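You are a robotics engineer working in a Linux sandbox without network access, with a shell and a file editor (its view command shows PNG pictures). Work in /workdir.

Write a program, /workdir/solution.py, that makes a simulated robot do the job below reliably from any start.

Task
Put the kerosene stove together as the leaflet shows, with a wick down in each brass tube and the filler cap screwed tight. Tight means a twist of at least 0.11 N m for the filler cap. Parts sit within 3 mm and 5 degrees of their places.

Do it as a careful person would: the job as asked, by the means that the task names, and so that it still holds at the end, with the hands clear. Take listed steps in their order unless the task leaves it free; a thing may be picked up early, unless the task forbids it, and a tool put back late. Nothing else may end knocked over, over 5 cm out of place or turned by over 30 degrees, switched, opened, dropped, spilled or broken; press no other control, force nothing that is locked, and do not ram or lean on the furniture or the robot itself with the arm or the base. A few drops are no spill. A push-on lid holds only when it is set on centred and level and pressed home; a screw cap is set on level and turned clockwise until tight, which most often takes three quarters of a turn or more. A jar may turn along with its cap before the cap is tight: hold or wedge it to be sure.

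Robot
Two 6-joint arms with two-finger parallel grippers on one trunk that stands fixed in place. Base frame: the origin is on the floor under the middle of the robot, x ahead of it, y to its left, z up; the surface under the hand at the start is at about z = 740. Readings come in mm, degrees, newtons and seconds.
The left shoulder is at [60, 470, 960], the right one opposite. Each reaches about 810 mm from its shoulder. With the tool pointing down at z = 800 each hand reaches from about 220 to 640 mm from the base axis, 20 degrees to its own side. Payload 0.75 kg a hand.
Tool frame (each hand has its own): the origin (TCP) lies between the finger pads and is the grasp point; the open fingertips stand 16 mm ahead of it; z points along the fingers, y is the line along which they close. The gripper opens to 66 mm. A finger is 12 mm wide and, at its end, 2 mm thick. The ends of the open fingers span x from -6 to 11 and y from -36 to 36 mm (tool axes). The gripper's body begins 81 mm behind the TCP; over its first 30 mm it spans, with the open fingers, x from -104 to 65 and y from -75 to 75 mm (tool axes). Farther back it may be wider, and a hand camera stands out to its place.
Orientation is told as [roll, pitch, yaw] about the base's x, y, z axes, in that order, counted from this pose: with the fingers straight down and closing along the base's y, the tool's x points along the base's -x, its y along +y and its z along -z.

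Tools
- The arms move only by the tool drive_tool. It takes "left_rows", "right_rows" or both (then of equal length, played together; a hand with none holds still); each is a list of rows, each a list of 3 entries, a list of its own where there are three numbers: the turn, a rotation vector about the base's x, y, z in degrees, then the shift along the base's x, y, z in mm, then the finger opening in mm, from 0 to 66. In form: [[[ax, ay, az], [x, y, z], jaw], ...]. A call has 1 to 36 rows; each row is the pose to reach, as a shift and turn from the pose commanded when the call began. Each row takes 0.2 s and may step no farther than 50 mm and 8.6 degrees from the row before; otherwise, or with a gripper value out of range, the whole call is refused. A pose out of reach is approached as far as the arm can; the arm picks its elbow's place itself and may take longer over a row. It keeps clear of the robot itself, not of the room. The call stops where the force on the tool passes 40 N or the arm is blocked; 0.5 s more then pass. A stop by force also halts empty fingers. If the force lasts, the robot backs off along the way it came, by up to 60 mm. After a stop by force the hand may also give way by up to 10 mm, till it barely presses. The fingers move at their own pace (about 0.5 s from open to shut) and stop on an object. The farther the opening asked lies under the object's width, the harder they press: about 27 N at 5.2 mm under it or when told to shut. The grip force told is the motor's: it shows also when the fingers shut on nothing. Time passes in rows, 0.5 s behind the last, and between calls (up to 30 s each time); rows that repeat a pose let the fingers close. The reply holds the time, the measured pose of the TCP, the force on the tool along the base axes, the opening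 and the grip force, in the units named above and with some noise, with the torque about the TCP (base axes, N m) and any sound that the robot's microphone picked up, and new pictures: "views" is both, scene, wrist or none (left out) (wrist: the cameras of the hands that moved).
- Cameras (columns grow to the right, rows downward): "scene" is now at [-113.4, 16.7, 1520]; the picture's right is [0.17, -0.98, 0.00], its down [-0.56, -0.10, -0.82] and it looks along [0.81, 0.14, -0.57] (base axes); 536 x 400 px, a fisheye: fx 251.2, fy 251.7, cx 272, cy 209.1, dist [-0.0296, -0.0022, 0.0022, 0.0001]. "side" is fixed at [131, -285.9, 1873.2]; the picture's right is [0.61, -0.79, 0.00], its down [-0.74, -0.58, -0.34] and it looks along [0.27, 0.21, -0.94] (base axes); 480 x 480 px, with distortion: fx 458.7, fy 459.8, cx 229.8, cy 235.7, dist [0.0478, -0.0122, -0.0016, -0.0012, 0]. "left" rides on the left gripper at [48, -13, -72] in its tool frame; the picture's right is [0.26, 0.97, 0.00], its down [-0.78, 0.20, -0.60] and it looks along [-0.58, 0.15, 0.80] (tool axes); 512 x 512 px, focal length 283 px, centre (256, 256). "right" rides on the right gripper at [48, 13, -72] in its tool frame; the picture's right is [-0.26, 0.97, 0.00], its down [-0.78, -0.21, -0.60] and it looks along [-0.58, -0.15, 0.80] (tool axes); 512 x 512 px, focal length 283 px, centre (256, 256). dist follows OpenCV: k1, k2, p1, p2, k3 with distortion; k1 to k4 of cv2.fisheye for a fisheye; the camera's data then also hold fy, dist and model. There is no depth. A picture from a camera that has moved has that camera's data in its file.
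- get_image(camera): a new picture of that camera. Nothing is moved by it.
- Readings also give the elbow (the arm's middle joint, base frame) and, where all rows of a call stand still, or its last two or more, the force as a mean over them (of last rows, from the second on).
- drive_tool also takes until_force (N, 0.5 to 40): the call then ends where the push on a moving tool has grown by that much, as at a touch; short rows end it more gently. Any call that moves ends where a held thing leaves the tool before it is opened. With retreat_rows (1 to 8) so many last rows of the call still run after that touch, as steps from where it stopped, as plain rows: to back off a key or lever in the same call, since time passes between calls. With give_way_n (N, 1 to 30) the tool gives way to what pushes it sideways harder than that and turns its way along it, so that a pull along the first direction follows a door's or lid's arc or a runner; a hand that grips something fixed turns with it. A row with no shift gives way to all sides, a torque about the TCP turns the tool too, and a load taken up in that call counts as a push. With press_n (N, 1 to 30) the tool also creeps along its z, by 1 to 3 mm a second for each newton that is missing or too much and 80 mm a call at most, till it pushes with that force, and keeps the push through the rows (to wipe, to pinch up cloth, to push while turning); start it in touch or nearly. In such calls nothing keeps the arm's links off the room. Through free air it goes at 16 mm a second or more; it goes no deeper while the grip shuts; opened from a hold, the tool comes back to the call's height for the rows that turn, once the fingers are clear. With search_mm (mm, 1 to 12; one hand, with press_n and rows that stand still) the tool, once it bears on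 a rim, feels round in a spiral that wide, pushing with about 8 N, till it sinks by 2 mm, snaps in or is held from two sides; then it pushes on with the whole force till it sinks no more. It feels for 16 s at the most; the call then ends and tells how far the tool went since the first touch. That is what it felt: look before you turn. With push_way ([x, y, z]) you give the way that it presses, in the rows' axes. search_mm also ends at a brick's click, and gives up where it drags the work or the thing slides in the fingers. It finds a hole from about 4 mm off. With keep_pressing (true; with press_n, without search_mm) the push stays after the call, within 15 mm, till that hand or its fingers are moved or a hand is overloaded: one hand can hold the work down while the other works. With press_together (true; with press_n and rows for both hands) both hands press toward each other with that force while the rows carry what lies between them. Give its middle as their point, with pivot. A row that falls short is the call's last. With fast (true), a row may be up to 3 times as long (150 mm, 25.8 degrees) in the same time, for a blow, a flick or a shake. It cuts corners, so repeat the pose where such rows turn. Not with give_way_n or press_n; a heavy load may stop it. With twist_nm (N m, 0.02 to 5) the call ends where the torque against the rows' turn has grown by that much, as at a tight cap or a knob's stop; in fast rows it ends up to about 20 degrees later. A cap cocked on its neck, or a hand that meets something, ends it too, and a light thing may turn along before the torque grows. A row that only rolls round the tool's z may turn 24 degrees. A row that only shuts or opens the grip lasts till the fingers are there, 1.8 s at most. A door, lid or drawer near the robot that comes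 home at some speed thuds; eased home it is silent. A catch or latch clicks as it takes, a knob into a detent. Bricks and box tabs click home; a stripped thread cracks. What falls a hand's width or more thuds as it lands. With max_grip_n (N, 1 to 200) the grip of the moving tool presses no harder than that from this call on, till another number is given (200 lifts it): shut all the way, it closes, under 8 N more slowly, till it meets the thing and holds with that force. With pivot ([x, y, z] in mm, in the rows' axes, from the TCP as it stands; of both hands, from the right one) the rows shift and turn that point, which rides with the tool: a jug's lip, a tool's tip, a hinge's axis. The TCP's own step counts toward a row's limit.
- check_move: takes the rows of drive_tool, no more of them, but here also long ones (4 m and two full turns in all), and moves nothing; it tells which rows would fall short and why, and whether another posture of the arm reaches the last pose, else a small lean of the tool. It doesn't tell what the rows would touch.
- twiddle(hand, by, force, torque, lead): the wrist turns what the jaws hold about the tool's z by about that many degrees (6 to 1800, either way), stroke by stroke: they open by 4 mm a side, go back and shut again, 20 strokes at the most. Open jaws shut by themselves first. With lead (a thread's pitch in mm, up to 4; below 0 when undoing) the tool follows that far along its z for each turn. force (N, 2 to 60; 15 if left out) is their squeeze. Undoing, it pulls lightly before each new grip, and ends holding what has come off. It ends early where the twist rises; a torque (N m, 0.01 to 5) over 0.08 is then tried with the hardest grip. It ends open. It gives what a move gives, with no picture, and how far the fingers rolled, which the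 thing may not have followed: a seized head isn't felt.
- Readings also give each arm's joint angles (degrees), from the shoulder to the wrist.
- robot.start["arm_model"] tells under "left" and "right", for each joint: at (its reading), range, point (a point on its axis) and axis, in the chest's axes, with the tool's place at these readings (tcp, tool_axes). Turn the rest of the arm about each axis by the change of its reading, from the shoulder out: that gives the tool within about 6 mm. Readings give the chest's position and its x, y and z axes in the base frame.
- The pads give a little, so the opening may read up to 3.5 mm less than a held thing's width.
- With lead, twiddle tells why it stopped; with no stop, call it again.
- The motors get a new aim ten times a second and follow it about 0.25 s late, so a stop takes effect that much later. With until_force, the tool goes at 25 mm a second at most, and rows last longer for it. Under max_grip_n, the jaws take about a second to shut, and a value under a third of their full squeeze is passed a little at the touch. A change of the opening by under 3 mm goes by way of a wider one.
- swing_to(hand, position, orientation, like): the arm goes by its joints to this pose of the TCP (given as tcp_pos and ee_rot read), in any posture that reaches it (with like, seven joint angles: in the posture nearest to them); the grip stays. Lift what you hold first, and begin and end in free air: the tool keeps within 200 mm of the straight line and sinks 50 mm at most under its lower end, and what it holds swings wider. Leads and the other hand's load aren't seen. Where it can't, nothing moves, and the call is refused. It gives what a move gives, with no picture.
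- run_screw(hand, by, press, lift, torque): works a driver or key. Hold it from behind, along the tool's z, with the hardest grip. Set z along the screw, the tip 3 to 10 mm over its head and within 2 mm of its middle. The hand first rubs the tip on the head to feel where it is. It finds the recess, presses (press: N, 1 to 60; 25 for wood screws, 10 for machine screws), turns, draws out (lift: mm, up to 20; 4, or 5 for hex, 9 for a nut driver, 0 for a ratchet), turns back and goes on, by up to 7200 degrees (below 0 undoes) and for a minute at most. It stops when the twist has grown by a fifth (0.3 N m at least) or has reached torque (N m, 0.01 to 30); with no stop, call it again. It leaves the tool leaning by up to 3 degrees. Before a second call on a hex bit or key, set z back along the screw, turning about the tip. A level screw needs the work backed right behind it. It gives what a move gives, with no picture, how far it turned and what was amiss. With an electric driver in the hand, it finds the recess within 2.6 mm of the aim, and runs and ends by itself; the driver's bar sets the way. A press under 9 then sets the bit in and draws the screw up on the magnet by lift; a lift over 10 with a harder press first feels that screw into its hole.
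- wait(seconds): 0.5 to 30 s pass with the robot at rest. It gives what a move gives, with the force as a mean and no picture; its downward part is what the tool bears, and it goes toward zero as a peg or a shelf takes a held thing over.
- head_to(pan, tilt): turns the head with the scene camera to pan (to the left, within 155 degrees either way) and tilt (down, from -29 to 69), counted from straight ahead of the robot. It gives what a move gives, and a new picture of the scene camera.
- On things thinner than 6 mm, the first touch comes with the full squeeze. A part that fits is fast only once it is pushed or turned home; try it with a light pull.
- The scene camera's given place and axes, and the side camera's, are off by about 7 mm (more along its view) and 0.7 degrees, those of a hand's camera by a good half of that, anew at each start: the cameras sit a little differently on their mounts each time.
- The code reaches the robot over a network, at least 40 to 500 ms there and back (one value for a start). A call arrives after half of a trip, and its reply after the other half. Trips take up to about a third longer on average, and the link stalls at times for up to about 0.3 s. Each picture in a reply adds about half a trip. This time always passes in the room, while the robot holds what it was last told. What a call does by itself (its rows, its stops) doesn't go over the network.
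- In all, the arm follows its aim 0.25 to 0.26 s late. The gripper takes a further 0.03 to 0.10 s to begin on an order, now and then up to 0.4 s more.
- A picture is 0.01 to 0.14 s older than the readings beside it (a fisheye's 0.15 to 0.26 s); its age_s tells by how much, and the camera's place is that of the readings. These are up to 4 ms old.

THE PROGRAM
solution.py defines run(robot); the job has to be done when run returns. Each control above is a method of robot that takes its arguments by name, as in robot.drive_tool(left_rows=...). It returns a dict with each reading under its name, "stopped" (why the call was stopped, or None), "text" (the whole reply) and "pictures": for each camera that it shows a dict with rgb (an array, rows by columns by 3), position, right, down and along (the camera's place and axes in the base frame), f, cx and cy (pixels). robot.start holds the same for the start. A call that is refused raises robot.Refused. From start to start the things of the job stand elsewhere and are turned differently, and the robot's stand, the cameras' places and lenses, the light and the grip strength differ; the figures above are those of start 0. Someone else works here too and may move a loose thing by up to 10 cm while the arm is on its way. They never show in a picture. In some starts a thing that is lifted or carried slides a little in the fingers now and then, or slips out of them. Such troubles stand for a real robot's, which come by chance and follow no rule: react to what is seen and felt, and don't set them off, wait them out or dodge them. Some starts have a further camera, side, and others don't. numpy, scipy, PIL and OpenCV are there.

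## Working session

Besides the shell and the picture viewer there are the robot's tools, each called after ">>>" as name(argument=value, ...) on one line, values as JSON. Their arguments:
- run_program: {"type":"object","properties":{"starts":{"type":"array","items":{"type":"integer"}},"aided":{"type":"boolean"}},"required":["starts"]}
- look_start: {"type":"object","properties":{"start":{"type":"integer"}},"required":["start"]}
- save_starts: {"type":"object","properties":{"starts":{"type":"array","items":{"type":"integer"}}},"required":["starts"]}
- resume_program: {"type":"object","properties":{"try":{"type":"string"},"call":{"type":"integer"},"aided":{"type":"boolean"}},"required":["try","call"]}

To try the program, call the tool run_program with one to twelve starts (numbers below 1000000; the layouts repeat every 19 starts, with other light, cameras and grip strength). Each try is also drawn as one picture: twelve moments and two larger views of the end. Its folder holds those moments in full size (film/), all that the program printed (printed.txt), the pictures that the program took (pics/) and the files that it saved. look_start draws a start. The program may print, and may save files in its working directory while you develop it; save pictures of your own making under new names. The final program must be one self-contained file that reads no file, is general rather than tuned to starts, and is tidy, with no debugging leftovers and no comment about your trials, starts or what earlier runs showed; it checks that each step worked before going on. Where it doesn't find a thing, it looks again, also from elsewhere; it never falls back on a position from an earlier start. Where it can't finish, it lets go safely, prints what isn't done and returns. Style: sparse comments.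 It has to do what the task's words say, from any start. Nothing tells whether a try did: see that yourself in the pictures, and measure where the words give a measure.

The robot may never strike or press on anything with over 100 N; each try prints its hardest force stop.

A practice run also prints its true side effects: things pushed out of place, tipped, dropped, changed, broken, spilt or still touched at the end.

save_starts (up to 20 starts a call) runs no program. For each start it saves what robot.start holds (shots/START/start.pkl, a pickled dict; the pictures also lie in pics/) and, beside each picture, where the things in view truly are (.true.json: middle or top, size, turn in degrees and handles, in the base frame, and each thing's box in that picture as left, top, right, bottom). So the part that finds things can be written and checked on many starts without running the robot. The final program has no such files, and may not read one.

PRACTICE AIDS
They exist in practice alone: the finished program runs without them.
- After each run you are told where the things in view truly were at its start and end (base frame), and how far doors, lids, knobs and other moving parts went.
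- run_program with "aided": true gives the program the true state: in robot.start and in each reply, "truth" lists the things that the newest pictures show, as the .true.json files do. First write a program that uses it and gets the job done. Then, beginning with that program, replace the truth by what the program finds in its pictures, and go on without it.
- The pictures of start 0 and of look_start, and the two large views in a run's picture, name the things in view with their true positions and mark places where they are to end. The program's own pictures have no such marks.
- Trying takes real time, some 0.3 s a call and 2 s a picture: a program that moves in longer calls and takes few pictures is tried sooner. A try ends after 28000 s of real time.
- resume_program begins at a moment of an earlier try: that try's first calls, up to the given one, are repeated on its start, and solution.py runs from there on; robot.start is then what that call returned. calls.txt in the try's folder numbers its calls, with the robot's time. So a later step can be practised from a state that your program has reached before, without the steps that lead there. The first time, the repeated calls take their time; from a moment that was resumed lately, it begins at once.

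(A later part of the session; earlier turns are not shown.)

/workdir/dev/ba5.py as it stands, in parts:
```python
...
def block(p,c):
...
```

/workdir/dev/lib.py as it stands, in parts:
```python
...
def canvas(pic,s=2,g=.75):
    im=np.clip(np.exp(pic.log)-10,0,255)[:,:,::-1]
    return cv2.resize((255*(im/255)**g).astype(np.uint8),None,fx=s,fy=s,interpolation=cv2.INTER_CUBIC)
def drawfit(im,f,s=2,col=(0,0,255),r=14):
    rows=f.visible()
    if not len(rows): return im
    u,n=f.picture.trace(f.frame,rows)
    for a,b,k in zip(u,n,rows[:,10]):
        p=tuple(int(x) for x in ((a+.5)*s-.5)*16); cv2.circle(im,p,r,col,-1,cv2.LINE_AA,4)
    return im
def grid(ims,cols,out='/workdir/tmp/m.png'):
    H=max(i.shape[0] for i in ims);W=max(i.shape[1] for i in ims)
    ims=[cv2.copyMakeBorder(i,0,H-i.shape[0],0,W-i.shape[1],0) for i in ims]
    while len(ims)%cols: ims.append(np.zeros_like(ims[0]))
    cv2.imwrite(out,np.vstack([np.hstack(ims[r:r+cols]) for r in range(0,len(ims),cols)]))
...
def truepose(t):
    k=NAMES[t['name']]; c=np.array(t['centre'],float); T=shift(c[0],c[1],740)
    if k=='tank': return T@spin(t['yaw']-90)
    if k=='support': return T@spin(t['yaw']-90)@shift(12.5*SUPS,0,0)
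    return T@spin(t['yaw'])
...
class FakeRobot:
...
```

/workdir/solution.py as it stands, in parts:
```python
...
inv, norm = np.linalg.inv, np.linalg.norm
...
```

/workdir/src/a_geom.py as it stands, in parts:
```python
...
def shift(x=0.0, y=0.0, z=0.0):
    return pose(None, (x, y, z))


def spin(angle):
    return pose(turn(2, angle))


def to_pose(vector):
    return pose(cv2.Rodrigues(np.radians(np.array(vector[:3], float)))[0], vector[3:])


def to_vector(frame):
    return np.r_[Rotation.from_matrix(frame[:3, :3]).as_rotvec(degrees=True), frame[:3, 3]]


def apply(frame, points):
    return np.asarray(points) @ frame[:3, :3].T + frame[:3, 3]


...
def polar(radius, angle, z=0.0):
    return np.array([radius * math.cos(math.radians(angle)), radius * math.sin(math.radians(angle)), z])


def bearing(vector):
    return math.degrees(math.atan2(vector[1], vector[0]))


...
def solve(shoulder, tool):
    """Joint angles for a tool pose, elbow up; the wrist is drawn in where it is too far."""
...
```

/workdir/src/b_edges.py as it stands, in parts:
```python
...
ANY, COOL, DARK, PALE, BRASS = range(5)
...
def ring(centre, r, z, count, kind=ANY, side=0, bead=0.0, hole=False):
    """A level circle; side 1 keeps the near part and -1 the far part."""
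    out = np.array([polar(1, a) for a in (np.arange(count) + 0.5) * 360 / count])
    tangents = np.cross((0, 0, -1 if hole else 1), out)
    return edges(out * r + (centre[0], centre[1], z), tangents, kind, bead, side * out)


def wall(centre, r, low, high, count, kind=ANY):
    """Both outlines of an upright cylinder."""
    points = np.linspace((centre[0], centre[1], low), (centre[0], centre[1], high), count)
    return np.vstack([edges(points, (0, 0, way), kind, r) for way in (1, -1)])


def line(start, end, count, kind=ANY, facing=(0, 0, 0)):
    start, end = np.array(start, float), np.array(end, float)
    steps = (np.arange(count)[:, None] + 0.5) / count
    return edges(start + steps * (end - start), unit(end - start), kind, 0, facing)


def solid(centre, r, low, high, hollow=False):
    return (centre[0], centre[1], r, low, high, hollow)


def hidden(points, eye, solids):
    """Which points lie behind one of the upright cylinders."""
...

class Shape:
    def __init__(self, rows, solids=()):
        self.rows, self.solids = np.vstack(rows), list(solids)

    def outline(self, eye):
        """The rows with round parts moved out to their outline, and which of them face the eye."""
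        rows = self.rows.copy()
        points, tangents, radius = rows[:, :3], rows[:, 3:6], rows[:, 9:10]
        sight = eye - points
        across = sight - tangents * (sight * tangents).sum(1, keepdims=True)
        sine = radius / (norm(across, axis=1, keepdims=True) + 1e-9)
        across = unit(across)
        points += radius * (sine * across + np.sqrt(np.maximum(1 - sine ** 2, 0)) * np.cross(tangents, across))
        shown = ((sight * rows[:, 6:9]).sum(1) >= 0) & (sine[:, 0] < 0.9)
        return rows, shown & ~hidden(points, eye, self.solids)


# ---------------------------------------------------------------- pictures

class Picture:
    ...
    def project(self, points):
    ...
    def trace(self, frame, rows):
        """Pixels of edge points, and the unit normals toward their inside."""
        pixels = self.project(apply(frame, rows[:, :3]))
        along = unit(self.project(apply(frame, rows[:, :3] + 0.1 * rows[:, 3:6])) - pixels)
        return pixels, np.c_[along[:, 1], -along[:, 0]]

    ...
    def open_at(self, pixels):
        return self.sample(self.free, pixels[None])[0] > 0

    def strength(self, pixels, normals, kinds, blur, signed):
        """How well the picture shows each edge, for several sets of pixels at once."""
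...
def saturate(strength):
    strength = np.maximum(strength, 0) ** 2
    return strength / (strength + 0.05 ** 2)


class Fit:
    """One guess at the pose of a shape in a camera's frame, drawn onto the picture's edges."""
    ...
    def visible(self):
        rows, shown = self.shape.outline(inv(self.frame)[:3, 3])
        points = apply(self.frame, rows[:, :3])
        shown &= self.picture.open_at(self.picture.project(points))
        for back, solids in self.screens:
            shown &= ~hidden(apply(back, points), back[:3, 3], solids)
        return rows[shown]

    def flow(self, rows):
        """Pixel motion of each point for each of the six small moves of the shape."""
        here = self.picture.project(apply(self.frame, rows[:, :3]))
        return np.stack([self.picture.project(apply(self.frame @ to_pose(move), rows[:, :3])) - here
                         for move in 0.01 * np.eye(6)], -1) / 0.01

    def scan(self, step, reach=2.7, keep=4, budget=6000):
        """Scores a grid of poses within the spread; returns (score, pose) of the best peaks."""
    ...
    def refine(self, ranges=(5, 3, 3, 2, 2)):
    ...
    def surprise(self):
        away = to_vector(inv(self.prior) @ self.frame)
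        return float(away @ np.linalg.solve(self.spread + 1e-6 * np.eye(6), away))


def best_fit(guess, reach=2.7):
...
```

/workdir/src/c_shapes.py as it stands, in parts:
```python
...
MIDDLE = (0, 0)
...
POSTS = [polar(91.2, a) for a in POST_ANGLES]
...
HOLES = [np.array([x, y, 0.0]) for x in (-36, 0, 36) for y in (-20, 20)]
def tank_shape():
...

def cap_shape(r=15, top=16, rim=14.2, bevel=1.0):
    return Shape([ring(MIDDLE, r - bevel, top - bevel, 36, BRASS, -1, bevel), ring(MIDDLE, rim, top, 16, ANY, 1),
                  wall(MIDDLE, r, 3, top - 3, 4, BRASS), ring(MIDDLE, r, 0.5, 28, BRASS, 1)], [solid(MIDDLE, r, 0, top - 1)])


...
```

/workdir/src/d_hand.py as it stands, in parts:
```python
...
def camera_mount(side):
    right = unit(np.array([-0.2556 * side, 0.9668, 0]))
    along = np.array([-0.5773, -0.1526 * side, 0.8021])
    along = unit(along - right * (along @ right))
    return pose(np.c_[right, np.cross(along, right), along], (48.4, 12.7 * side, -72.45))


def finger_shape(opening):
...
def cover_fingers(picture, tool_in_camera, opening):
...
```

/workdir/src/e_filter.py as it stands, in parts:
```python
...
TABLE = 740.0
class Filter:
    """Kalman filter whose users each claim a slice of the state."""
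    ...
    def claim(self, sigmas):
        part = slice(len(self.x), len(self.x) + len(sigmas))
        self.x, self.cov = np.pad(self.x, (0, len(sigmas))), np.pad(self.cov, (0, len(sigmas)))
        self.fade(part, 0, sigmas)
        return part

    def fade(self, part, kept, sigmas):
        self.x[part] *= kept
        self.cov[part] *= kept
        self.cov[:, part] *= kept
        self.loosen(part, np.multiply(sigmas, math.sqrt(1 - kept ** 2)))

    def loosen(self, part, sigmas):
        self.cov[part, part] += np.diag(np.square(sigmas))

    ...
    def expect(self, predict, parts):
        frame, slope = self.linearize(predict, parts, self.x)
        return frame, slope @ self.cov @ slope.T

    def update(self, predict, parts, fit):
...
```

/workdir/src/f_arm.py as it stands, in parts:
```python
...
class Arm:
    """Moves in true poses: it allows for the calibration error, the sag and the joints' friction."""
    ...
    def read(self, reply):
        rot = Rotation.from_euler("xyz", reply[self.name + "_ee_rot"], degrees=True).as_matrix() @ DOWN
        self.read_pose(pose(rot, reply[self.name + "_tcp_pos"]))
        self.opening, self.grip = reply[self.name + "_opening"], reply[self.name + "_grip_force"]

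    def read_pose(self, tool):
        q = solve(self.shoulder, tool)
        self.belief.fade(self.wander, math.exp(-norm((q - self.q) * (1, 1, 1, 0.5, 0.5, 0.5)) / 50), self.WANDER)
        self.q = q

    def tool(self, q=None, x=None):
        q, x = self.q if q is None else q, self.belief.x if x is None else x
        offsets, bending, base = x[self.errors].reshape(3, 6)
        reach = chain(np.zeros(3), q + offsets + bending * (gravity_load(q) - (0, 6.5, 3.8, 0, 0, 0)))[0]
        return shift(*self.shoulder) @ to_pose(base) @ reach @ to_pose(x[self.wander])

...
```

View /workdir/start0/pics/000_scene.png

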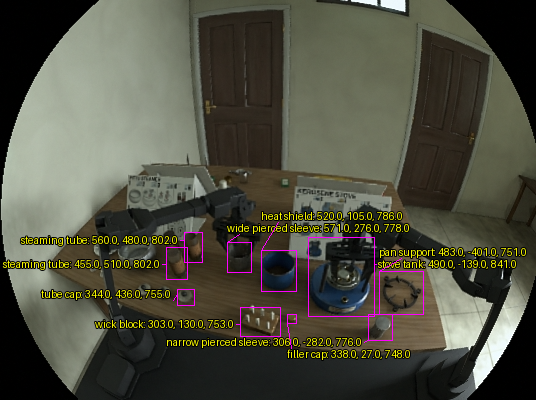

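View /workdir/tmp/leaf.png

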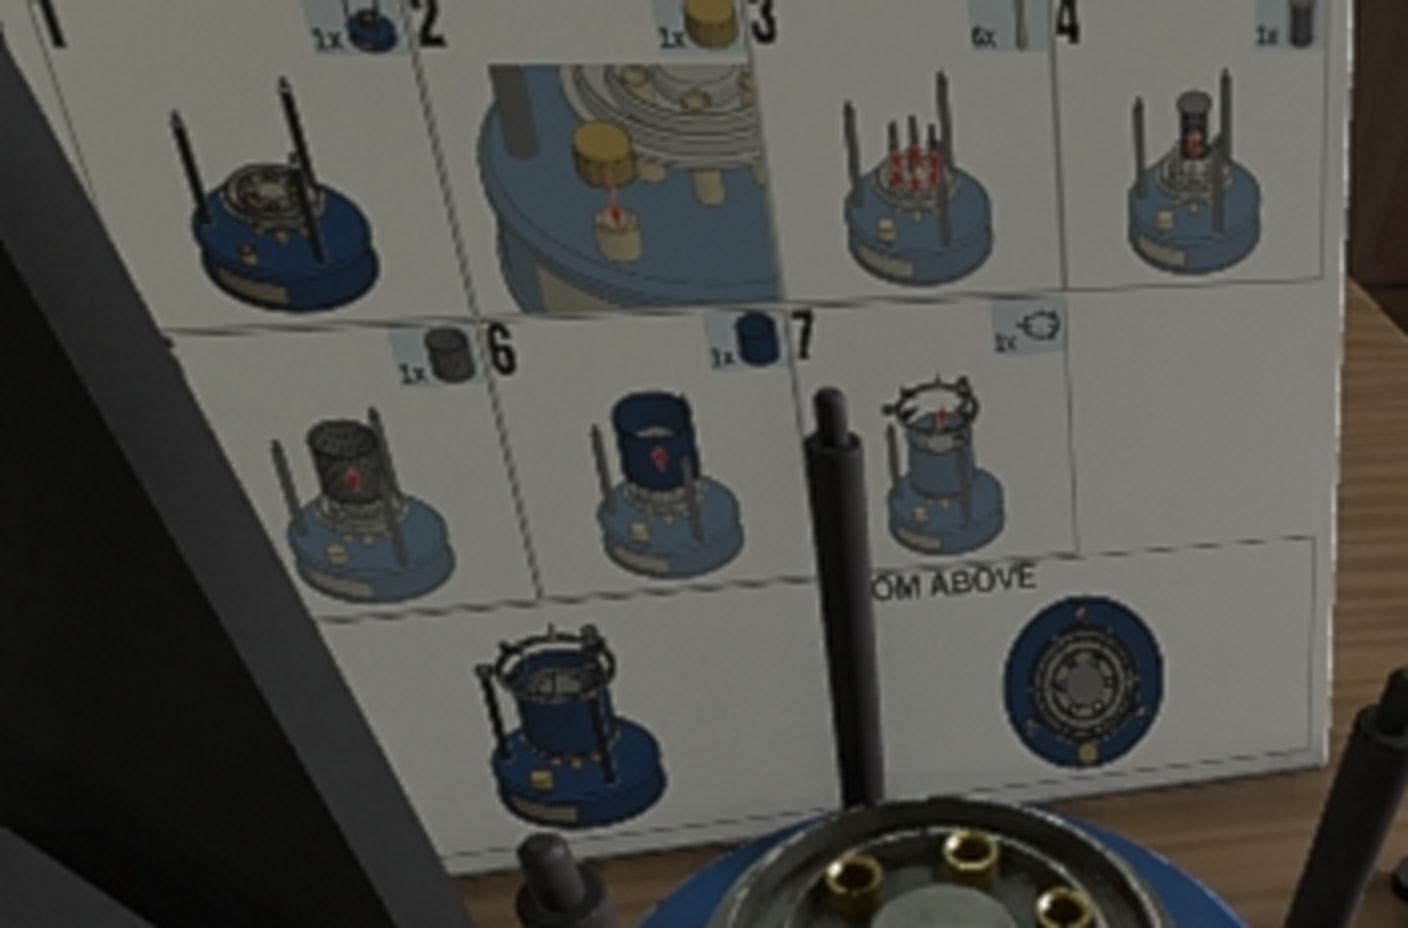

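```bash
cd /workdir; cat tmp/t4.py; echo ------; cat tmp/t5.py; echo -----; cat dev/ba6.py | head -80; cat shots/0/pics/000_scene.true.json | head -c 3500
```

```text
exec(open('/workdir/dev/lib.py').read())
ims=[]
for run in sorted(glob.glob('/workdir/runs/011*')):
    L=pickle.load(open(f'{run}/log.pkl','rb')); 
    for c in('left','right'):
        o=[]
        for tag,cc,p,op,tr in L:
            if cc==c:
                W=World(FakeRobot(int(run.split('start')[1]))); A={a.name:a for a in W.arms}; v=View(p,A[c]); f=W.calibrate_mount(v); o.append('%.2f %s'%(f.score,to_vector(inv(camera_mount(A[c].side))@inv(f.frame))[3:].round(1)))
                if tag=='over': im=canvas(v.picture,1); im[v.picture.free==0]//=2; v.picture.free=v.whole; ims.append(drawfit(im,f,1,r=16)[100:])
        print(run[-7:],c,*o)
grid(ims[:8],4)
------
exec(open('/workdir/dev/lib.py').read())
P='/workdir/runs/003_start0/pics/'
def crop(n,x,y,w,s): return cv2.resize((255*(cv2.imread(P+n)[y:y+w,x:x+w]/255)**.7).astype(np.uint8),None,fx=s,fy=s,interpolation=cv2.INTER_CUBIC)
grid([crop('054_left.png',170,160,210,3),crop('063_left.png',155,155,210,3),crop('045_right.png',200,190,126,5),crop('077_left.png',220,220,70,9),crop('070_left.png',170,190,210,3),crop('036_right.png',130,90,210,3)],3)
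-----
from ba1 import *
import ba4
np.set_printoptions(precision=2,suppress=True,linewidth=200)
def mount(h):
    s=1 if h=='right' else -1
    al=np.array([-.5773,-s*.1526,.8021]); r=np.array([-s*.2556,.9668,0]); r-=al*(r@al); r/=np.linalg.norm(r); al/=np.linalg.norm(al)
    T=np.eye(4);T[:3,:3]=np.c_[r,np.cross(al,r),al];T[:3,3]=[48.4,s*12.7,-72.45];return T
def px(X,Y): return np.array([110+X/4-.375,150+Y/4-.375])
obs={'A':[(65.8,-1,126,282),(65.8,1,951,72),(33.2,-1,315,794-560),(33.2,1,728,689-560),(11.1,-1,446,1321-1120),(11.1,1,584,1284-1120)],
'B':[(65.8,-1,182,379),(65.8,1,958,194),(33.2,-1,361,897-560),(33.2,1,748,800-560),(11.1,-1,486,1427-1120)],
'H':[(65.8,-1,62,487),(65.8,1,1062,261),(33.2,-1,275,1000-560),(33.2,1,800,882-560),(11.1,-1,427,1523-1120)],
'C':[(33.2,1,1040,1018-560),(11.1,1,682,1651-1120)]}
def res(x):
    T=mount('right')@se3([0,0,0,0,0,0]); T[1,3]+=x[0]; T=T@se3([0,x[13],x[14],0,0,0]); r=[x[13:15]*.5]
    for i,k in enumerate(obs):
        a=x[1+3*i:4+3*i]
        for o,s,X,Y in obs[k]: r.append(proj(T,np.array([a[0],s*(o/2+a[1]),a[2]]))-px(X,Y))
    r.append([x[11]*3])
    return np.concatenate(r)
o=least_squares(res,[0,6,0,16,-6,0,16,0,0,0,20,0,-40,0,0]); print(o.x,np.abs(o.fun).max())
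{"time_s": 0.0, "things": [{"name": "stove tank", "centre": [490.0, -139.0, 841.0], "size": [226.0, 226.0, 202.0], "yaw": -84.0, "tilt": 0, "foot_top_z": [740.0, 942.0], "box": [308, 237, 374, 316]}, {"name": "stove wick", "centre": [290.0, 169.0, 774.0], "size": [10.0, 10.0, 56.0], "yaw": -100.0, "tilt": 0, "foot_top_z": [746.0, 802.0]}, {"name": "stove wick", "centre": [283.0, 134.0, 774.0], "size": [10.0, 10.0, 56.0], "yaw": -100.0, "tilt": 0, "foot_top_z": [746.0, 802.0]}, {"name": "stove wick", "centre": [277.0, 98.0, 774.0], "size": [10.0, 10.0, 56.0], "yaw": -100.0, "tilt": 0, "foot_top_z": [746.0, 802.0]}, {"name": "stove wick", "centre": [329.0, 162.0, 774.0], "size": [10.0, 10.0, 56.0], "yaw": -100.0, "tilt": 0, "foot_top_z": [746.0, 802.0]}, {"name": "stove wick", "centre": [322.0, 127.0, 774.0], "size": [10.0, 10.0, 56.0], "yaw": -100.0, "tilt": 0, "foot_top_z": [746.0, 802.0]}, {"name": "stove wick", "centre": [316.0, 91.0, 774.0], "size": [10.0, 10.0, 56.0], "yaw": -100.0, "tilt": 0, "foot_top_z": [746.0, 802.0]}, {"name": "narrow pierced sleeve", "centre": [306.0, -282.0, 776.0], "size": [56.0, 56.0, 73.0], "yaw": 105.0, "tilt": 0, "foot_top_z": [740.0, 813.0], "box": [368, 314, 392, 340]}, {"name": "wide pierced sleeve", "centre": [571.0, 276.0, 778.0], "size": [96.0, 96.0, 76.0], "yaw": 58.0, "tilt": 0, "foot_top_z": [740.0, 816.0], "box": [227, 242, 251, 272]}, {"name": "heat shield", "centre": [520.0, 105.0, 786.0], "size": [126.0, 126.0, 92.0], "yaw": -96.0, "tilt": 0, "foot_top_z": [740.0, 832.0], "box": [261, 250, 296, 291]}, {"name": "pan support", "centre": [483.0, -401.0, 751.0], "size": [182.0, 181.0, 22.0], "yaw": 66.0, "tilt": 0, "foot_top_z": [740.0, 762.0], "box": [379, 271, 423, 314]}, {"name": "filler cap", "centre": [338.0, 27.0, 748.0],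 "size": [30.0, 30.0, 16.0], "yaw": 170.0, "tilt": 0, "foot_top_z": [740.0, 756.0], "box": [287, 314, 296, 323]}, {"name": "wick block", "centre": [303.0, 130.0, 753.0], "size": [108.0, 74.0, 26.0], "yaw": -100.0, "tilt": 0, "foot_top_z": [740.0, 766.0], "box": [240, 307, 280, 336]}, {"name": "tube cap", "centre": [344.0, 436.0, 755.0], "size": [59.0, 59.0, 31.0], "yaw": -90.0, "tilt": 0, "foot_top_z": [740.0, 771.0], "box": [177, 289, 194, 305]}, {"name": "steaming tube", "centre": [455.0, 510.0, 802.0], "size": [60.0, 60.0, 125.0], "yaw": -90.0, "tilt": 0, "foot_top_z": [740.0, 865.0], "box": [166, 247, 187, 279]}, {"name": "steaming tube", "centre": [560.0, 480.0, 802.0], "size": [60.0, 60.0, 125.0], "yaw": -90.0, "tilt": 0, "foot_top_z": [740.0, 865.0], "box": [184, 232, 202, 262]}]}
```

```bash
cd /workdir; cat > dev/ba7.py <<'EOF'
exec(open('/workdir/dev/lib.py').read())
import inspect
ALL=[v for v in pickle.load(open('/workdir/tmp/t3.pkl','rb')) if not ('start2' in v[0] and v[1]=='left')]
FN={'cap':cap_shape,'block':block_shape,'narrow':narrow_shape,'wide':wide_shape,'shield':shield_shape,'support':support_shape}
P={k:{n:p.default for n,p in inspect.signature(f).parameters.items() if n!='filled'} for k,f in FN.items()}
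P0=copy.deepcopy(P)
idx={};
for k in P:
    for n in P[k]: idx[k,n]=len(idx)
tank=tank_shape()
views=[]
for run,c,tag,p,free,cam,seen,mount in ALL:
    if not seen: continue
    pic=Picture(p); pic.free=free
    views.append(dict(run=run,pic=pic,cam0=cam,cam=cam.copy(),seen=[(k,T,c3,sc,fr) for k,T,c3,sc,fr,s in seen if s>.42 and norm(fr[:3,3])<450]))
views=[v for v in views if v['seen']]
print(len(views))
def resid(pic,frame,shape,screens,span):
    f=Fit(pic,shape,frame,np.eye(6),True,screens)
    rows,shown=shape.outline(inv(frame)[:3,3]); pts=apply(frame,rows[:,:3]); shown&=pic.open_at(pic.project(pts))
    for back,solids in screens: shown&=~hidden(apply(back,pts),back[:3,3],solids)
    rows=rows[shown]
    if len(rows)<8: return None
    pixels,normals=pic.trace(frame,rows); offsets=np.arange(-span,span+.1,.5)
    found=pic.strength(pixels+offsets[:,None,None]*normals,normals,rows[:,10].astype(int),.7,True)
    peak=(found[1:-1]>=found[:-2])&(found[1:-1]>found[2:])
    worth=peak*saturate(found[1:-1])*np.exp(-(offsets[1:-1,None]/span)**2)
    best,each=worth.argmax(0)+1,np.arange(len(rows))
    b,t,a=(found[best+i,each] for i in(-1,0,1))
    miss=offsets[best]+.25*np.clip((b-a)/(b-2*t+a-1e-9),-1,1); trust=saturate(t)*peak.any(0)
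    slope=np.einsum('nij,ni->nj',f.flow(rows),normals)
    return shown,pixels,normals,miss,trust,slope
def adj(T):
    R,p=T[:3,:3],T[:3,3]; K=np.array([[0,-p[2],p[1]],[p[2],0,-p[0]],[-p[1],p[0],0]])
    return np.block([[R,np.zeros((3,3))],[K@R*np.pi/180,R]])
for it,span in enumerate((4,4,3,3,3,2.5,2.5,2,2,2)):
    S={k:FN[k](**P[k]) for k in P}; S['tank']=tank
    D={(k,n):FN[k](**{**P[k],n:P[k][n]+.05}) for k,n in idx}
    H=np.zeros((len(idx),)*2); g=np.zeros(len(idx)); keep=[]; sc={k:[] for k in S}
    for v in views:
        m=len(v['seen']); n=6+3*m
        v.setdefault('d',np.zeros((m,3)))
        A=np.diag(1/np.r_[.5,.5,.5,2,2,2,[1,.4,.4]*m]**2); b=-A@np.r_[to_vector(inv(v['cam0'])@v['cam']),v['d'].ravel()]; B=np.zeros((n,len(idx)))
        for j,(k,T,c3,screens,fr) in enumerate(v['seen']):
            fr=inv(v['cam'])@T@to_pose([0,0,*v['d'][j],0]); r=resid(v['pic'],fr,S[k],screens,span)
            if r is None: continue
            shown,pix,nor,miss,trust,slope=r
            J=np.zeros((len(miss),n)); J[:,:6]=-slope@adj(inv(fr)); J[:,6+3*j:9+3*j]=slope[:,2:5]
            Js=np.zeros((len(miss),len(idx)))
            for (kk,nn),i in idx.items():
                if kk==k:
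                    rows=D[kk,nn].outline(inv(fr)[:3,3])[0][shown]; Js[:,i]=((v['pic'].project(apply(fr,rows[:,:3]))-pix)*nor).sum(1)/.05
            w=trust/(1+(miss/(.4*span))**2)**2
            A+=J.T@(J*w[:,None]); b+=J.T@(w*miss); B+=J.T@(Js*w[:,None]); H+=Js.T@(Js*w[:,None]); g+=Js.T@(w*miss)
            sc[k].append((trust*np.exp(-(miss/1.2)**2)).mean())
        Ai=inv(A); H-=B.T@Ai@B; g-=B.T@Ai@b; keep.append((v,Ai,B,b))
    lam=np.array([30 if n in('top','h','wt') else 2 for k,n in idx]); dev=np.array([P[k][n]-P0[k][n] for k,n in idx])
    dp=np.linalg.solve(H+np.diag(lam),g-lam*dev) if it>1 else 0*g
    for (k,n),i in idx.items(): P[k][n]+=dp[i]
    for v,Ai,B,b in keep:
        d=Ai@(b-B@dp); v['cam']=v['cam']@to_pose(d[:6]); v['d']+=d[6:].reshape(-1,3)
    print(it,{k:(len(s),round(np.mean(s),3)) for k,s in sc.items()})
for k in P: print(k,{n:round(float(x),2) for n,x in P[k].items()})
print(np.sqrt(np.mean([to_vector(inv(v['cam0'])@v['cam'])**2 for v in views],0)))
pickle.dump((P,[(v['run'],v['cam'],v['d']) for v in views]),open('/workdir/tmp/ba7.pkl','wb'))
ims=[]
for key in('wide','shield','block','cap','narrow','support'):
    c=sorted([(norm(fr[:3,3]),i,j) for i,v in enumerate(views) for j,(k,T,c3,s,fr) in enumerate(v['seen']) if k==key])
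    for _,i,j in (c[0],c[2]):
        v=views[i];k,T,c3,s,fr=v['seen'][j]; f=Fit(v['pic'],S[k],inv(v['cam'])@T@to_pose([0,0,*v['d'][j],0]),np.eye(6),True,s)
        u=v['pic'].trace(f.frame,f.visible())[0]; lo=np.maximum(u.min(0)-12,0).astype(int); hi=(u.max(0)+12).astype(int); z=int(np.ceil(480/max(hi-lo)))
        im=drawfit(canvas(v['pic'],z),f,z,r=12)[lo[1]*z:hi[1]*z,lo[0]*z:hi[0]*z]; q=480/max(im.shape); ims.append(cv2.resize(im,None,fx=q,fy=q,interpolation=cv2.INTER_AREA))
grid(ims,4)
EOF
time python3 dev/ba7.py
```

```text
97
0 {'cap': (15, np.float64(0.497)), 'block': (22, np.float64(0.771)), 'narrow': (15, np.float64(0.576)), 'wide': (9, np.float64(0.54)), 'shield': (28, np.float64(0.588)), 'support': (24, np.float64(0.514)), 'tank': (68, np.float64(0.655))}
1 {'cap': (15, np.float64(0.524)), 'block': (22, np.float64(0.838)), 'narrow': (15, np.float64(0.617)), 'wide': (9, np.float64(0.585)), 'shield': (28, np.float64(0.649)), 'support': (24, np.float64(0.553)), 'tank': (68, np.float64(0.697))}
2 {'cap': (15, np.float64(0.54)), 'block': (22, np.float64(0.842)), 'narrow': (15, np.float64(0.623)), 'wide': (9, np.float64(0.594)), 'shield': (28, np.float64(0.672)), 'support': (24, np.float64(0.561)), 'tank': (68, np.float64(0.705))}
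3 {'cap': (15, np.float64(0.58)), 'block': (22, np.float64(0.857)), 'narrow': (15, np.float64(0.647)), 'wide': (9, np.float64(0.619)), 'shield': (28, np.float64(0.757)), 'support': (24, np.float64(0.569)), 'tank': (68, np.float64(0.708))}
4 {'cap': (15, np.float64(0.585)), 'block': (22, np.float64(0.859)), 'narrow': (15, np.float64(0.653)), 'wide': (9, np.float64(0.62)), 'shield': (28, np.float64(0.773)), 'support': (24, np.float64(0.57)), 'tank': (68, np.float64(0.707))}
5 {'cap': (15, np.float64(0.592)), 'block': (22, np.float64(0.859)), 'narrow': (15, np.float64(0.659)), 'wide': (9, np.float64(0.62)), 'shield': (28, np.float64(0.777)), 'support': (24, np.float64(0.571)), 'tank': (68, np.float64(0.708))}
6 {'cap': (15, np.float64(0.591)), 'block': (22, np.float64(0.859)), 'narrow': (15, np.float64(0.66)), 'wide': (9, np.float64(0.618)), 'shield': (28, np.float64(0.776)), 'support': (24, np.float64(0.571)), 'tank': (68, np.float64(0.708))}
7 {'cap': (15, np.float64(0.591)), 'block': (22, np.float64(0.859)), 'narrow': (15, np.float64(0.663)), 'wide': (9, np.float64(0.617)), 'shield': (28, np.float64(0.775)), 'support': (24, np.float64(0.57)), 'tank': (68, np.float64(0.707))}
8 {'cap': (15, np.float64(0.587)), 'block': (22, np.float64(0.858)), 'narrow': (15, np.float64(0.661)), 'wide': (9, np.float64(0.616)), 'shield': (28, np.float64(0.775)), 'support': (24, np.float64(0.569)), 'tank': (68, np.float64(0.706))}
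9 {'cap': (15, np.float64(0.586)), 'block': (22, np.float64(0.858)), 'narrow': (15, np.float64(0.661)), 'wide': (9, np.float64(0.615)), 'shield': (28, np.float64(0.774)), 'support': (24, np.float64(0.569)), 'tank': (68, np.float64(0.706))}
cap {'r': 15.16, 'top': 16.06, 'rim': 14.67, 'bevel': 0.18}
block {'a': 54.1, 'b': 37.0, 'h': 26.13, 'wr': 4.85, 'wt': 62.02}
narrow {'r': 24.43, 'disc': 27.77, 'top': 72.9, 'under': 71.19, 'foot': 24.4}
wide {'r': 47.63, 'outer': 48.15, 'inner': 46.23, 'top': 75.93, 'foot': 48.31, 'low': 0.66}
shield {'r': 62.02, 'outer': 62.7, 'inner': 61.04, 'top': 91.99, 'foot': 62.29, 'low': 4.43, 'band': 3.8}
support {'outer': 78.59, 'inner': 67.49, 'h': 4.66, 'eye': 11.32, 'eh': 8.17, 'hole': 4.55, 'f0': 42.0, 'f1': 76.8, 't': 1.67, 'top': 21.95}
[0.11 0.11 0.1  0.51 0.58 0.8 ]
real	0m20.625s
user	0m18.863s
sys	0m1.809s
```

View /workdir/tmp/m.png

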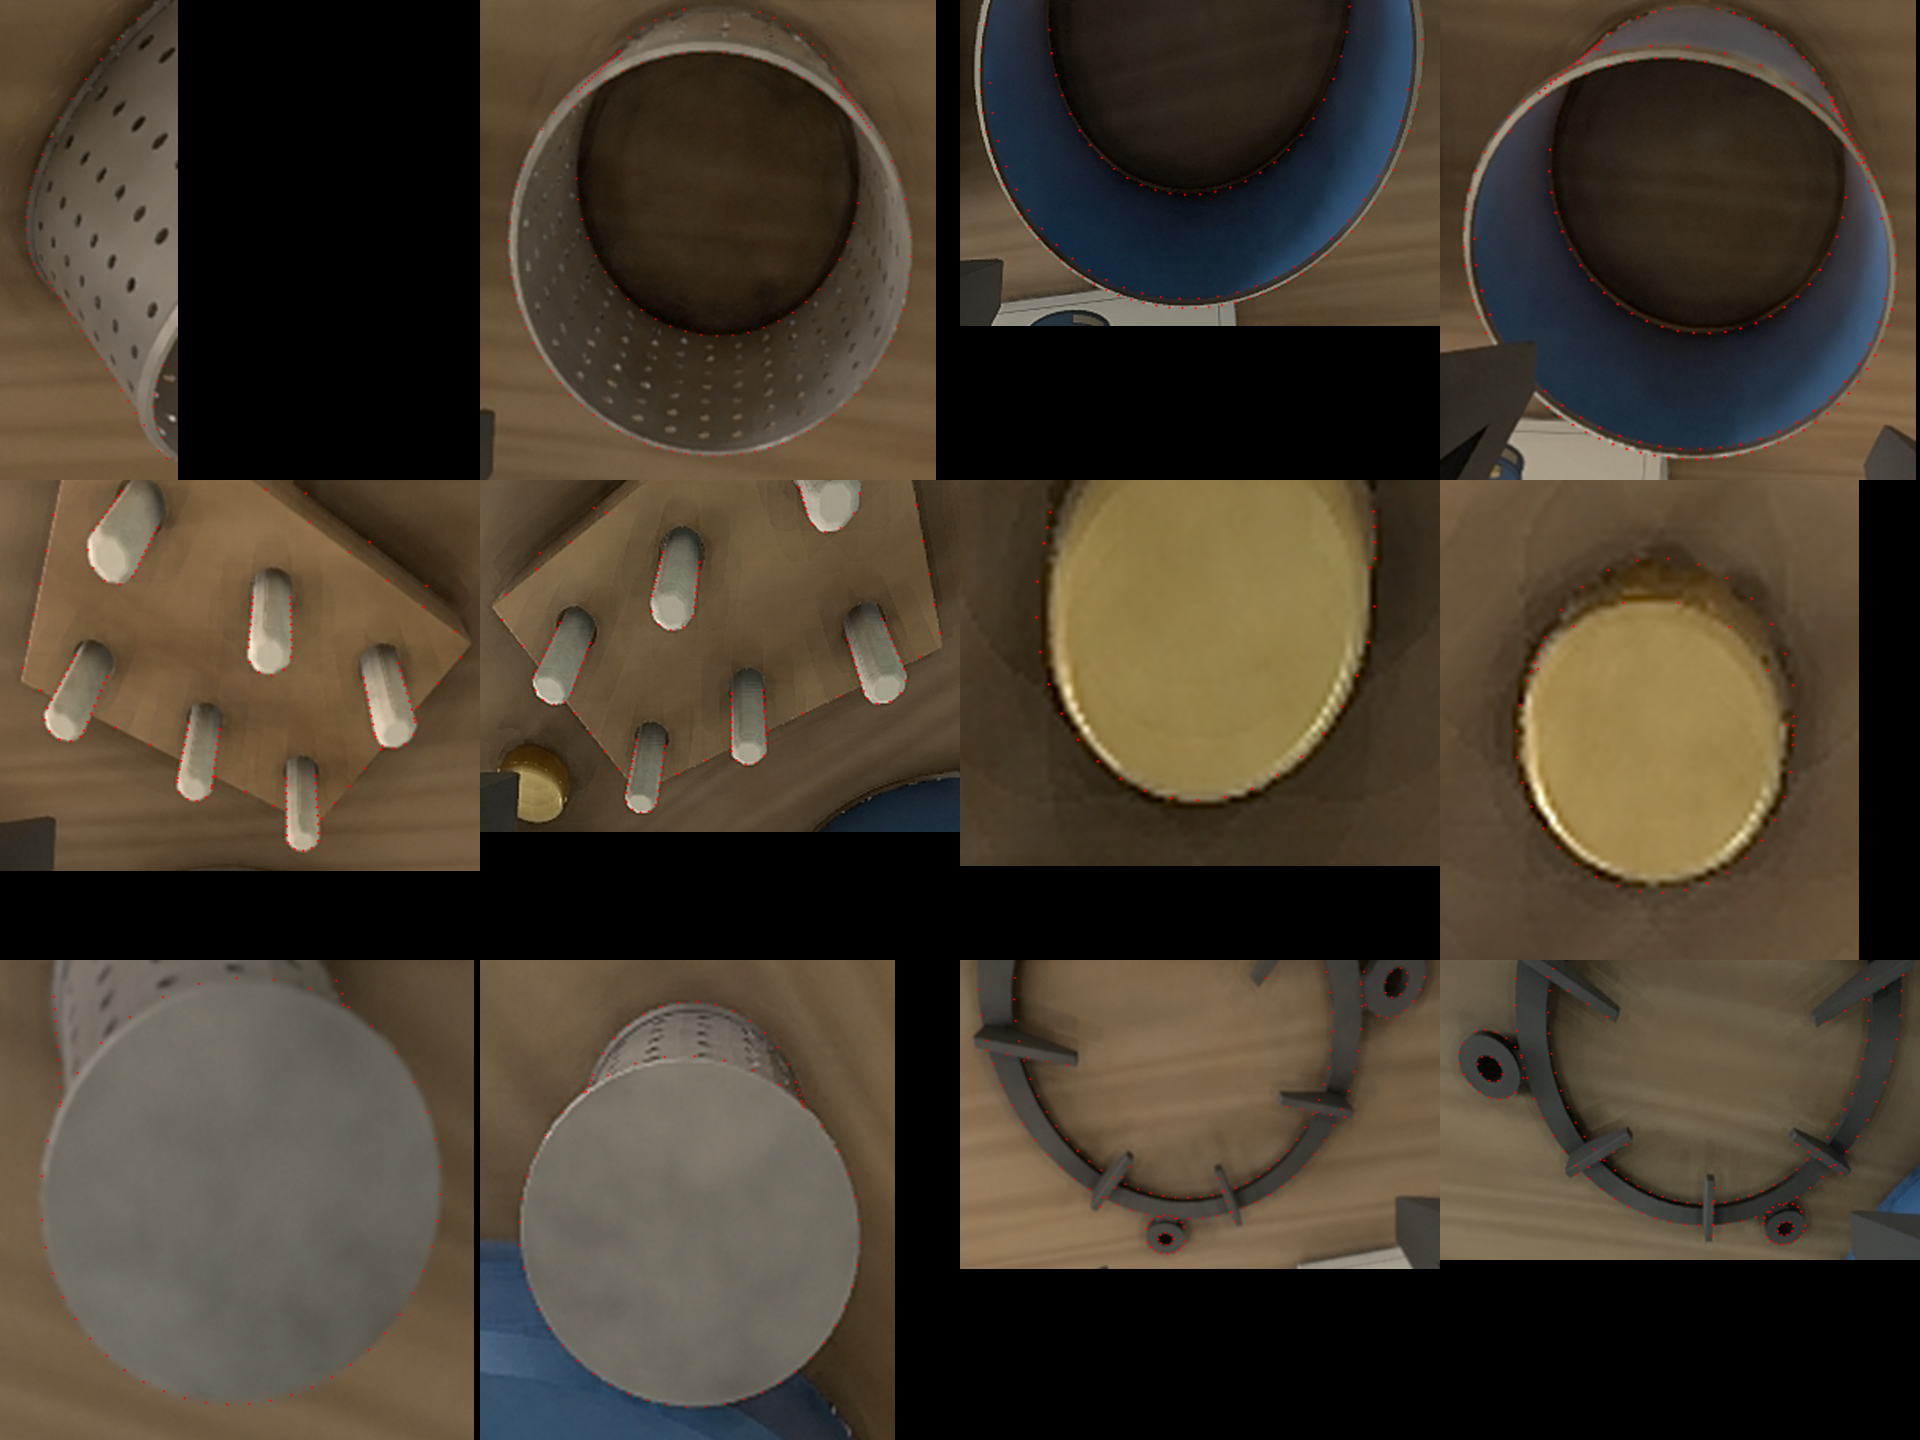

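```bash
cd /workdir; cp -r src tmp/src_v0; python3 - <<'EOF'
s=open('src/c_shapes.py').read()
a=s.index('def cap_shape')
s=s[:a]+'''def cap_shape():
    return Shape([ring(MIDDLE, 14.95, 15.9, 36, BRASS, -1, 0.2), ring(MIDDLE, 14.7, 16, 16, ANY, 1),
                  wall(MIDDLE, 15.15, 3, 13, 4, BRASS), ring(MIDDLE, 15.15, 0.5, 28, BRASS, 1)],
                 [solid(MIDDLE, 15, 0, 15.5)])


def wick_shape():
    return Shape([wall(MIDDLE, 4.85, 3, 53, 14, PALE), ring(MIDDLE, 2.85, 54, 10, PALE, -1, 2),
                  ring(MIDDLE, 2.85, 2, 10, PALE, 1, 2)], [solid(MIDDLE, 4.7, 1.5, 54.5)])


def block_shape():
    rows, corners = [], [(54, -37), (54, 37), (-54, 37), (-54, -37)]
    for start, end in zip(corners, corners[1:] + corners[:1]):
        out = (end[1] - start[1], start[0] - end[0], 0)
        rows += [line((*start, 26), (*end, 26), 9), line((*start, 0), (*end, 0), 5, ANY, out)]
    return Shape(rows, [solid(hole, 16, 0, 27) for hole in HOLES], [solid((x, 0), 46, 0, 26) for x in (-27, 27)])


def narrow_shape():
    return Shape([ring(MIDDLE, 27.8, 72.9, 48, COOL, -1), ring(MIDDLE, 27.8, 71.2, 40, ANY, 1),
                  wall(MIDDLE, 24.4, 4, 68, 14, COOL), ring(MIDDLE, 24.4, 0, 40, COOL, 1)],
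                 [solid(MIDDLE, 24.4, 0, 71.2), solid(MIDDLE, 27.8, 71.2, 72.9)])


def wide_shape():
    return Shape([ring(MIDDLE, 48.15, 76, 72, ANY, -1), ring(MIDDLE, 46.2, 76, 72, ANY, 1),
                  wall(MIDDLE, 47.6, 6, 70, 16, COOL), ring(MIDDLE, 48.3, 0.7, 72, COOL, 1),
                  ring(MIDDLE, 46.2, 0.7, 48, COOL, -1, hole=True)], [solid(MIDDLE, 46.5, 0, 75, True)])


def shield_shape():
    return Shape([ring(MIDDLE, 62.7, 92, 72, ANY, -1), ring(MIDDLE, 61, 92, 72, ANY, 1),
                  ring(MIDDLE, 61, 88.2, 48, COOL, -1), ring(MIDDLE, 62.7, 88.2, 48, COOL, 1, hole=True),
                  wall(MIDDLE, 62, 6, 86, 16, COOL), ring(MIDDLE, 62.3, 4.4, 72, COOL, 1),
                  ring(MIDDLE, 61, 4.4, 48, COOL, -1, hole=True)], [solid(MIDDLE, 61.2, 0, 91, True)])


def support_shape():
    rows = [ring(MIDDLE, 78.6, 4.7, 60, DARK, -1), ring(MIDDLE, 78.6, 0, 60, DARK, 1),
            ring(MIDDLE, 67.5, 4.7, 60, DARK, 1, hole=True), ring(MIDDLE, 67.5, 0, 60, DARK, -1, hole=True)]
    eyes = [solid(post, 11.3, 0, 8) for post in POSTS]
    for post in POSTS:
        rows += [ring(post, 11.3, 8.1, 18, DARK, -1), ring(post, 11.3, 0, 18, DARK, 1), ring(post, 4.55, 8.1, 8)]
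    for angle in range(30, 360, 60):
        a, b, c, d = apply(spin(angle), [(42, -1.7, 22), (76.8, -1.7, 22), (76.8, 1.7, 22), (42, 1.7, 22)])
        rows += [line(a, b, 5, DARK, polar(1, angle + 90)), line(c, d, 5, DARK, polar(1, angle - 90))]
    return Shape(rows, eyes, eyes + [solid(MIDDLE, 79, 0, 22)])
'''
open('src/c_shapes.py','w').write(s)
s=open('src/b_edges.py').read()
s=s.replace('''class Shape:
    def __init__(self, rows, solids=()):
        self.rows, self.solids = np.vstack(rows), list(solids)
''','''def move_solids(frame, solids):
    result = []
    for x, y, r, low, high, hollow in solids:
        foot, top = apply(frame, [(x, y, low), (x, y, high)])
        result.append(solid((foot + top) / 2, r, min(foot[2], top[2]), max(foot[2], top[2]), hollow))
    return result


class Shape:
    """Edges, the solids that hide edges, and the body that the hands keep clear of."""

    def __init__(self, rows, solids=(), body=None):
        self.rows, self.solids, self.body = np.vstack(rows), list(solids), list(body or solids)

    def carrying(self, frame, other):
        rows = other.rows.copy()
        rows[:, :9] = (rows[:, :9].reshape(-1, 3) @ frame[:3, :3].T).reshape(-1, 9)
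        rows[:, :3] += frame[:3, 3]
        return Shape([self.rows, rows], self.solids + move_solids(frame, other.solids))
''')
open('src/b_edges.py','w').write(s)
EOF
cat > src/g_world.py <<'EOF'
# ---------------------------------------------------------------- things and how they are seen

class Thing:
    """A rigid thing whose pose is kept relative to its carrier: the table, a hand, the block or the tank."""

    def __init__(self, name, shape, belief, period=0):
        self.name, self.shape, self.belief, self.period = name, shape, belief, period
        self.state = belief.claim([0] * 6)
        self.carrier, self.offset, self.known = None, np.eye(4), False

    @property
    def parts(self):
        return [self.state] + (self.carrier.parts if self.carrier else [])

    @property
    def place(self):
        return self.pose()[:3, 3]

    def local(self, x=None):
        return self.offset @ to_pose((self.belief.x if x is None else x)[self.state])

    def pose(self, x=None):
        if self.carrier is None:
            return self.local(x)
        return (self.carrier.tool(x=x) if isinstance(self.carrier, Arm) else self.carrier.pose(x)) @ self.local(x)

    def put(self, carrier, offset, sigmas):
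        self.carrier, self.offset, self.known = carrier, offset, True
        self.belief.fade(self.state, 0, sigmas)

    def stand(self, frame, doubt, turned=5):
        self.put(None, shift(frame[0, 3], frame[1, 3], TABLE) @ spin(bearing(frame[:3, 0])),
                 (0.02, 0.02, turned if self.period else 0.02, doubt, doubt, 0.1))

    def doubt(self, sigmas):
        self.offset = self.local()
        self.belief.x[self.state] = 0
        self.belief.loosen(self.state, np.multiply(sigmas, (1, 1, self.period > 0, 1, 1, 1)))


class View:
    """A picture together with the uncertain pose of the camera that took it."""

    def __init__(self, data, arm=None, error=None):
        self.picture, self.arm, self.error = Picture(data), arm, error
        if arm:
            arm.read_pose(self.picture.camera @ inv(camera_mount(arm.side)))
            cover_fingers(self.picture, inv(arm.camera()), arm.opening)

    def camera(self, x):
        return self.arm.tool(x=x) @ self.arm.camera(x) if self.arm else self.picture.camera @ to_pose(x[self.error])

    def model(self, thing):
        """The thing's pose in the camera's frame as a function of the state, and the states that matter."""
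        if self.arm and thing.carrier is self.arm:
            return lambda x: inv(self.arm.camera(x)) @ thing.local(x), [self.arm.mount, thing.state]
        own = self.arm.parts if self.arm else [self.error]
        return lambda x: inv(self.camera(x)) @ thing.pose(x), own + thing.parts


class World:
    def __init__(self, robot):
        self.robot, self.belief = robot, Filter()
        self.arms = [Arm(robot, name, self.belief) for name in ("right", "left")]
        self.head_error = self.belief.claim([0.5, 0.5, 0.5, 4, 4, 7])
        self.tank = Thing("tank", tank_shape(), self.belief, 360)
        self.block = Thing("wick block", block_shape(), self.belief, 180)
        self.cap = Thing("filler cap", cap_shape(), self.belief)
        self.narrow = Thing("narrow sleeve", narrow_shape(), self.belief)
        self.wide = Thing("wide sleeve", wide_shape(), self.belief)
        self.shield = Thing("heat shield", shield_shape(), self.belief)
        self.support = Thing("pan support", support_shape(), self.belief, 120)
        self.wicks = [Thing("wick", wick_shape(), self.belief) for _ in HOLES]
        for wick, hole in zip(self.wicks, HOLES):
            wick.put(self.block, shift(hole[0], hole[1], 6), (0.3, 0.3, 0, 0.2, 0.2, 0.1))
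        self.things = [self.tank, self.shield, self.block, self.support, self.wide, self.narrow, self.cap] + self.wicks

    def present(self):
        return [thing for thing in self.things if thing.known and getattr(thing.carrier, "known", True)]

    def guess(self, view, thing):
        """Where a thing, with all that it carries, is expected in a picture."""
        back, shape, screens = view.camera(self.belief.x), thing.shape, []
        for other in self.present():
            if other is not thing and other.carrier is not thing:
                screens.append((inv(other.pose()) @ back, other.shape.solids))
        for other in self.things:
            if other.known and other.carrier is thing:
                shape = shape.carrying(other.local(), other.shape)
        frame, spread = self.belief.expect(*view.model(thing))
        return Fit(view.picture, shape, frame, spread, thing.carrier is None, screens)

    def match(self, view, thing, least=0.4):
        """Looks for a thing near where it is expected and learns from it; None if it is out of sight."""
        guess = self.guess(view, thing)
        if len(guess.visible()) < 12:
            return None
        fit = best_fit(guess)
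        if fit.score < least or fit.surprise() > 30:
            return False
        self.belief.update(*view.model(thing), fit)
        return True

    def view(self, arm):
        return View(self.robot.get_image(camera=arm.name)["pictures"][arm.name], arm)

    def calibrate_mount(self, views):
        """Finds how the camera sits on the hand from the open fingers, which stay sharp in a mean picture."""
        arm, picture = views[0].arm, copy.copy(views[0].picture)
        picture.log, picture.slopes = np.mean([view.picture.log for view in views], 0), {}
        picture.free = np.pad(np.ones(np.subtract(picture.free.shape, 8), np.uint8), 4)
        model = (lambda x: inv(arm.camera(x)), [arm.mount])
        fit = best_fit(Fit(picture, finger_shape(arm.opening), *self.belief.expect(*model), True), reach=3.6)
        if fit.score > 0.45:
            self.belief.update(*model, fit)
        return fit.score > 0.45


EOF
cat > tmp/t6.py <<'EOF'
exec(open('/workdir/dev/lib.py').read())
# first-match robustness with an uncalibrated arm
for run in sorted(glob.glob('/workdir/runs/011*'))+['/workdir/runs/008_start1']:
    L=pickle.load(open(f'{run}/log.pkl','rb')); n=int(run.split('start')[1])
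    for c in('left','right'):
        o=''
        for tag,cc,p,op,tr in L:
            if cc!=c or tag!='tank': continue
            W=World(FakeRobot(n)); A={a.name:a for a in W.arms}
            t=[t for t in tr if t['name']=='stove tank']
            if not t: continue
            W.tank.stand(truepose(t[0]),6,3); v=View(p,A[c])
            g=W.guess(v,W.tank); t0=time.time(); f=best_fit(g); t1=time.time()
            o+='%.2f/%.0f(%d) '%(f.score,f.surprise(),f.count)
        print(n,c,o,round(t1-t0,2))
EOF
python3 tmp/t6.py
```

```text
10 left 0.62/8(444) 0.44/1(382) 0.65/9(356) 0.27/1(351)  0.17
10 right 0.65/0(549) 0.43/1(203) 0.72/0(459) 0.73/0(211)  0.22
13 left 0.67/1(511) 0.26/1(401) 0.67/1(461) 0.40/1(226)  0.34
13 right 0.52/3(522) 0.25/0(461) 0.57/3(430) 0.33/12(108)  0.21
16 left 0.77/3(514) 0.80/3(401) 0.78/3(478) 0.76/2(367)  0.24
16 right 0.45/2(399) 0.44/2(215) 0.40/1(317) 0.52/1(110)  0.18
2 left 0.68/2(545) 0.34/5(381) 0.39/1(436) 0.35/8(105)  0.22
2 right 0.70/1(528) 0.34/0(329) 0.34/0(411) 0.27/4(90)  0.17
4 left 0.66/1(528) 0.73/1(427) 0.27/1(488) 0.34/0(194)  0.17
4 right 0.61/1(517) 0.33/1(330) 0.38/1(430) 0.36/6(210)  0.16
7 left 0.35/1(523) 0.29/0(434) 0.39/1(499) 0.75/1(283)  0.22
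7 right 0.37/1(530) 0.40/3(290) 0.37/2(389) 0.29/2(151)  0.2
1 left 0.77/1(542) 0.31/2(463) 0.36/1(514) 0.31/2(68)  0.16
1 right 0.47/2(330) 0.44/3(223) 0.34/2(116) 0.84/0(33)  0.1
```

```bash
cd /workdir; cat > tmp/t6.py <<'EOF'
exec(open('/workdir/dev/lib.py').read())
G=[]
for run in sorted(glob.glob('/workdir/runs/011*'))+['/workdir/runs/008_start1']:
    L=pickle.load(open(f'{run}/log.pkl','rb')); n=int(run.split('start')[1])
    for c in('left','right'):
        for tag,cc,p,op,tr in L:
            if cc!=c or tag!='tank': continue
            W=World(FakeRobot(n)); A={a.name:a for a in W.arms}
            t=[t for t in tr if t['name']=='stove tank']
            if not t: continue
            W.tank.stand(truepose(t[0]),6,3); v=View(p,A[c]); g=W.guess(v,W.tank)
            if len(g.visible())>180: G.append(g)
g=G[0]; rows=g.visible(); normals=g.picture.trace(g.frame,rows)[1]; va,ve=np.linalg.eigh(g.spread)
print(np.linalg.svd(np.einsum("nij,ni->nj", g.flow(rows), normals) @ (ve*np.sqrt(va))/math.sqrt(len(rows)/2))[1])
def bf(guess,keep,budget,ranges,reach=2.7):
    fits=[]
    for _,peak in guess.scan(2.5,reach,keep,budget):
        fits.append(copy.copy(guess)); fits[-1].frame=peak; fits[-1].refine(ranges)
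    return max(fits,key=lambda fit: fit.score-0.004*fit.surprise(),default=guess).refine((3,2,2))
for k,b,r in((4,6000,(5,3)),(24,6000,(5,3)),(24,6000,(12,8,5,3)),(8,6000,(16,12,8,5,3)),(8,30000,(8,5,3))):
    t0=time.time(); s=np.array([bf(g,k,b,r).score for g in G]); [g.picture.slopes.clear() for g in G]
    print(k,b,r,(s>.5).sum(),len(s),round((time.time()-t0)/len(s),2),(s*100).astype(int).tolist())
EOF
python3 tmp/t6.py
```

```text
[25.62 23.56  2.91  2.63  1.23  0.36]
4 6000 (5, 3) 20 47 0.25 [62, 43, 64, 26, 64, 42, 72, 73, 66, 26, 67, 40, 52, 25, 56, 76, 80, 78, 75, 44, 44, 39, 67, 33, 39, 70, 33, 33, 65, 72, 26, 34, 60, 32, 37, 35, 28, 39, 74, 37, 40, 37, 76, 30, 36, 47, 44]
24 6000 (5, 3) 20 47 0.44 [62, 43, 64, 26, 64, 42, 72, 73, 66, 26, 67, 40, 52, 25, 56, 76, 80, 78, 75, 44, 44, 39, 67, 33, 39, 70, 33, 33, 65, 72, 26, 34, 60, 32, 37, 35, 28, 39, 74, 37, 40, 37, 76, 30, 36, 47, 44]
24 6000 (12, 8, 5, 3) 41 47 0.91 [68, 78, 71, 78, 66, 70, 72, 73, 66, 44, 69, 81, 53, 35, 60, 76, 80, 78, 78, 70, 72, 74, 67, 54, 72, 69, 72, 75, 65, 72, 37, 79, 74, 78, 79, 61, 41, 65, 74, 60, 69, 71, 76, 32, 41, 74, 72]
8 6000 (16, 12, 8, 5, 3) 46 47 0.46 [68, 78, 71, 78, 66, 70, 72, 73, 66, 72, 69, 81, 53, 60, 60, 76, 80, 78, 78, 70, 72, 74, 67, 75, 73, 69, 72, 75, 65, 72, 71, 79, 74, 78, 79, 61, 66, 65, 74, 60, 69, 71, 76, 33, 79, 74, 72]
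8 30000 (8, 5, 3) 37 47 0.8 [56, 44, 71, 32, 66, 70, 72, 73, 66, 72, 70, 81, 53, 39, 29, 76, 80, 58, 33, 70, 44, 74, 67, 54, 42, 69, 47, 41, 65, 72, 71, 79, 74, 69, 79, 61, 66, 65, 74, 60, 69, 43, 76, 76, 79, 74, 72]
```

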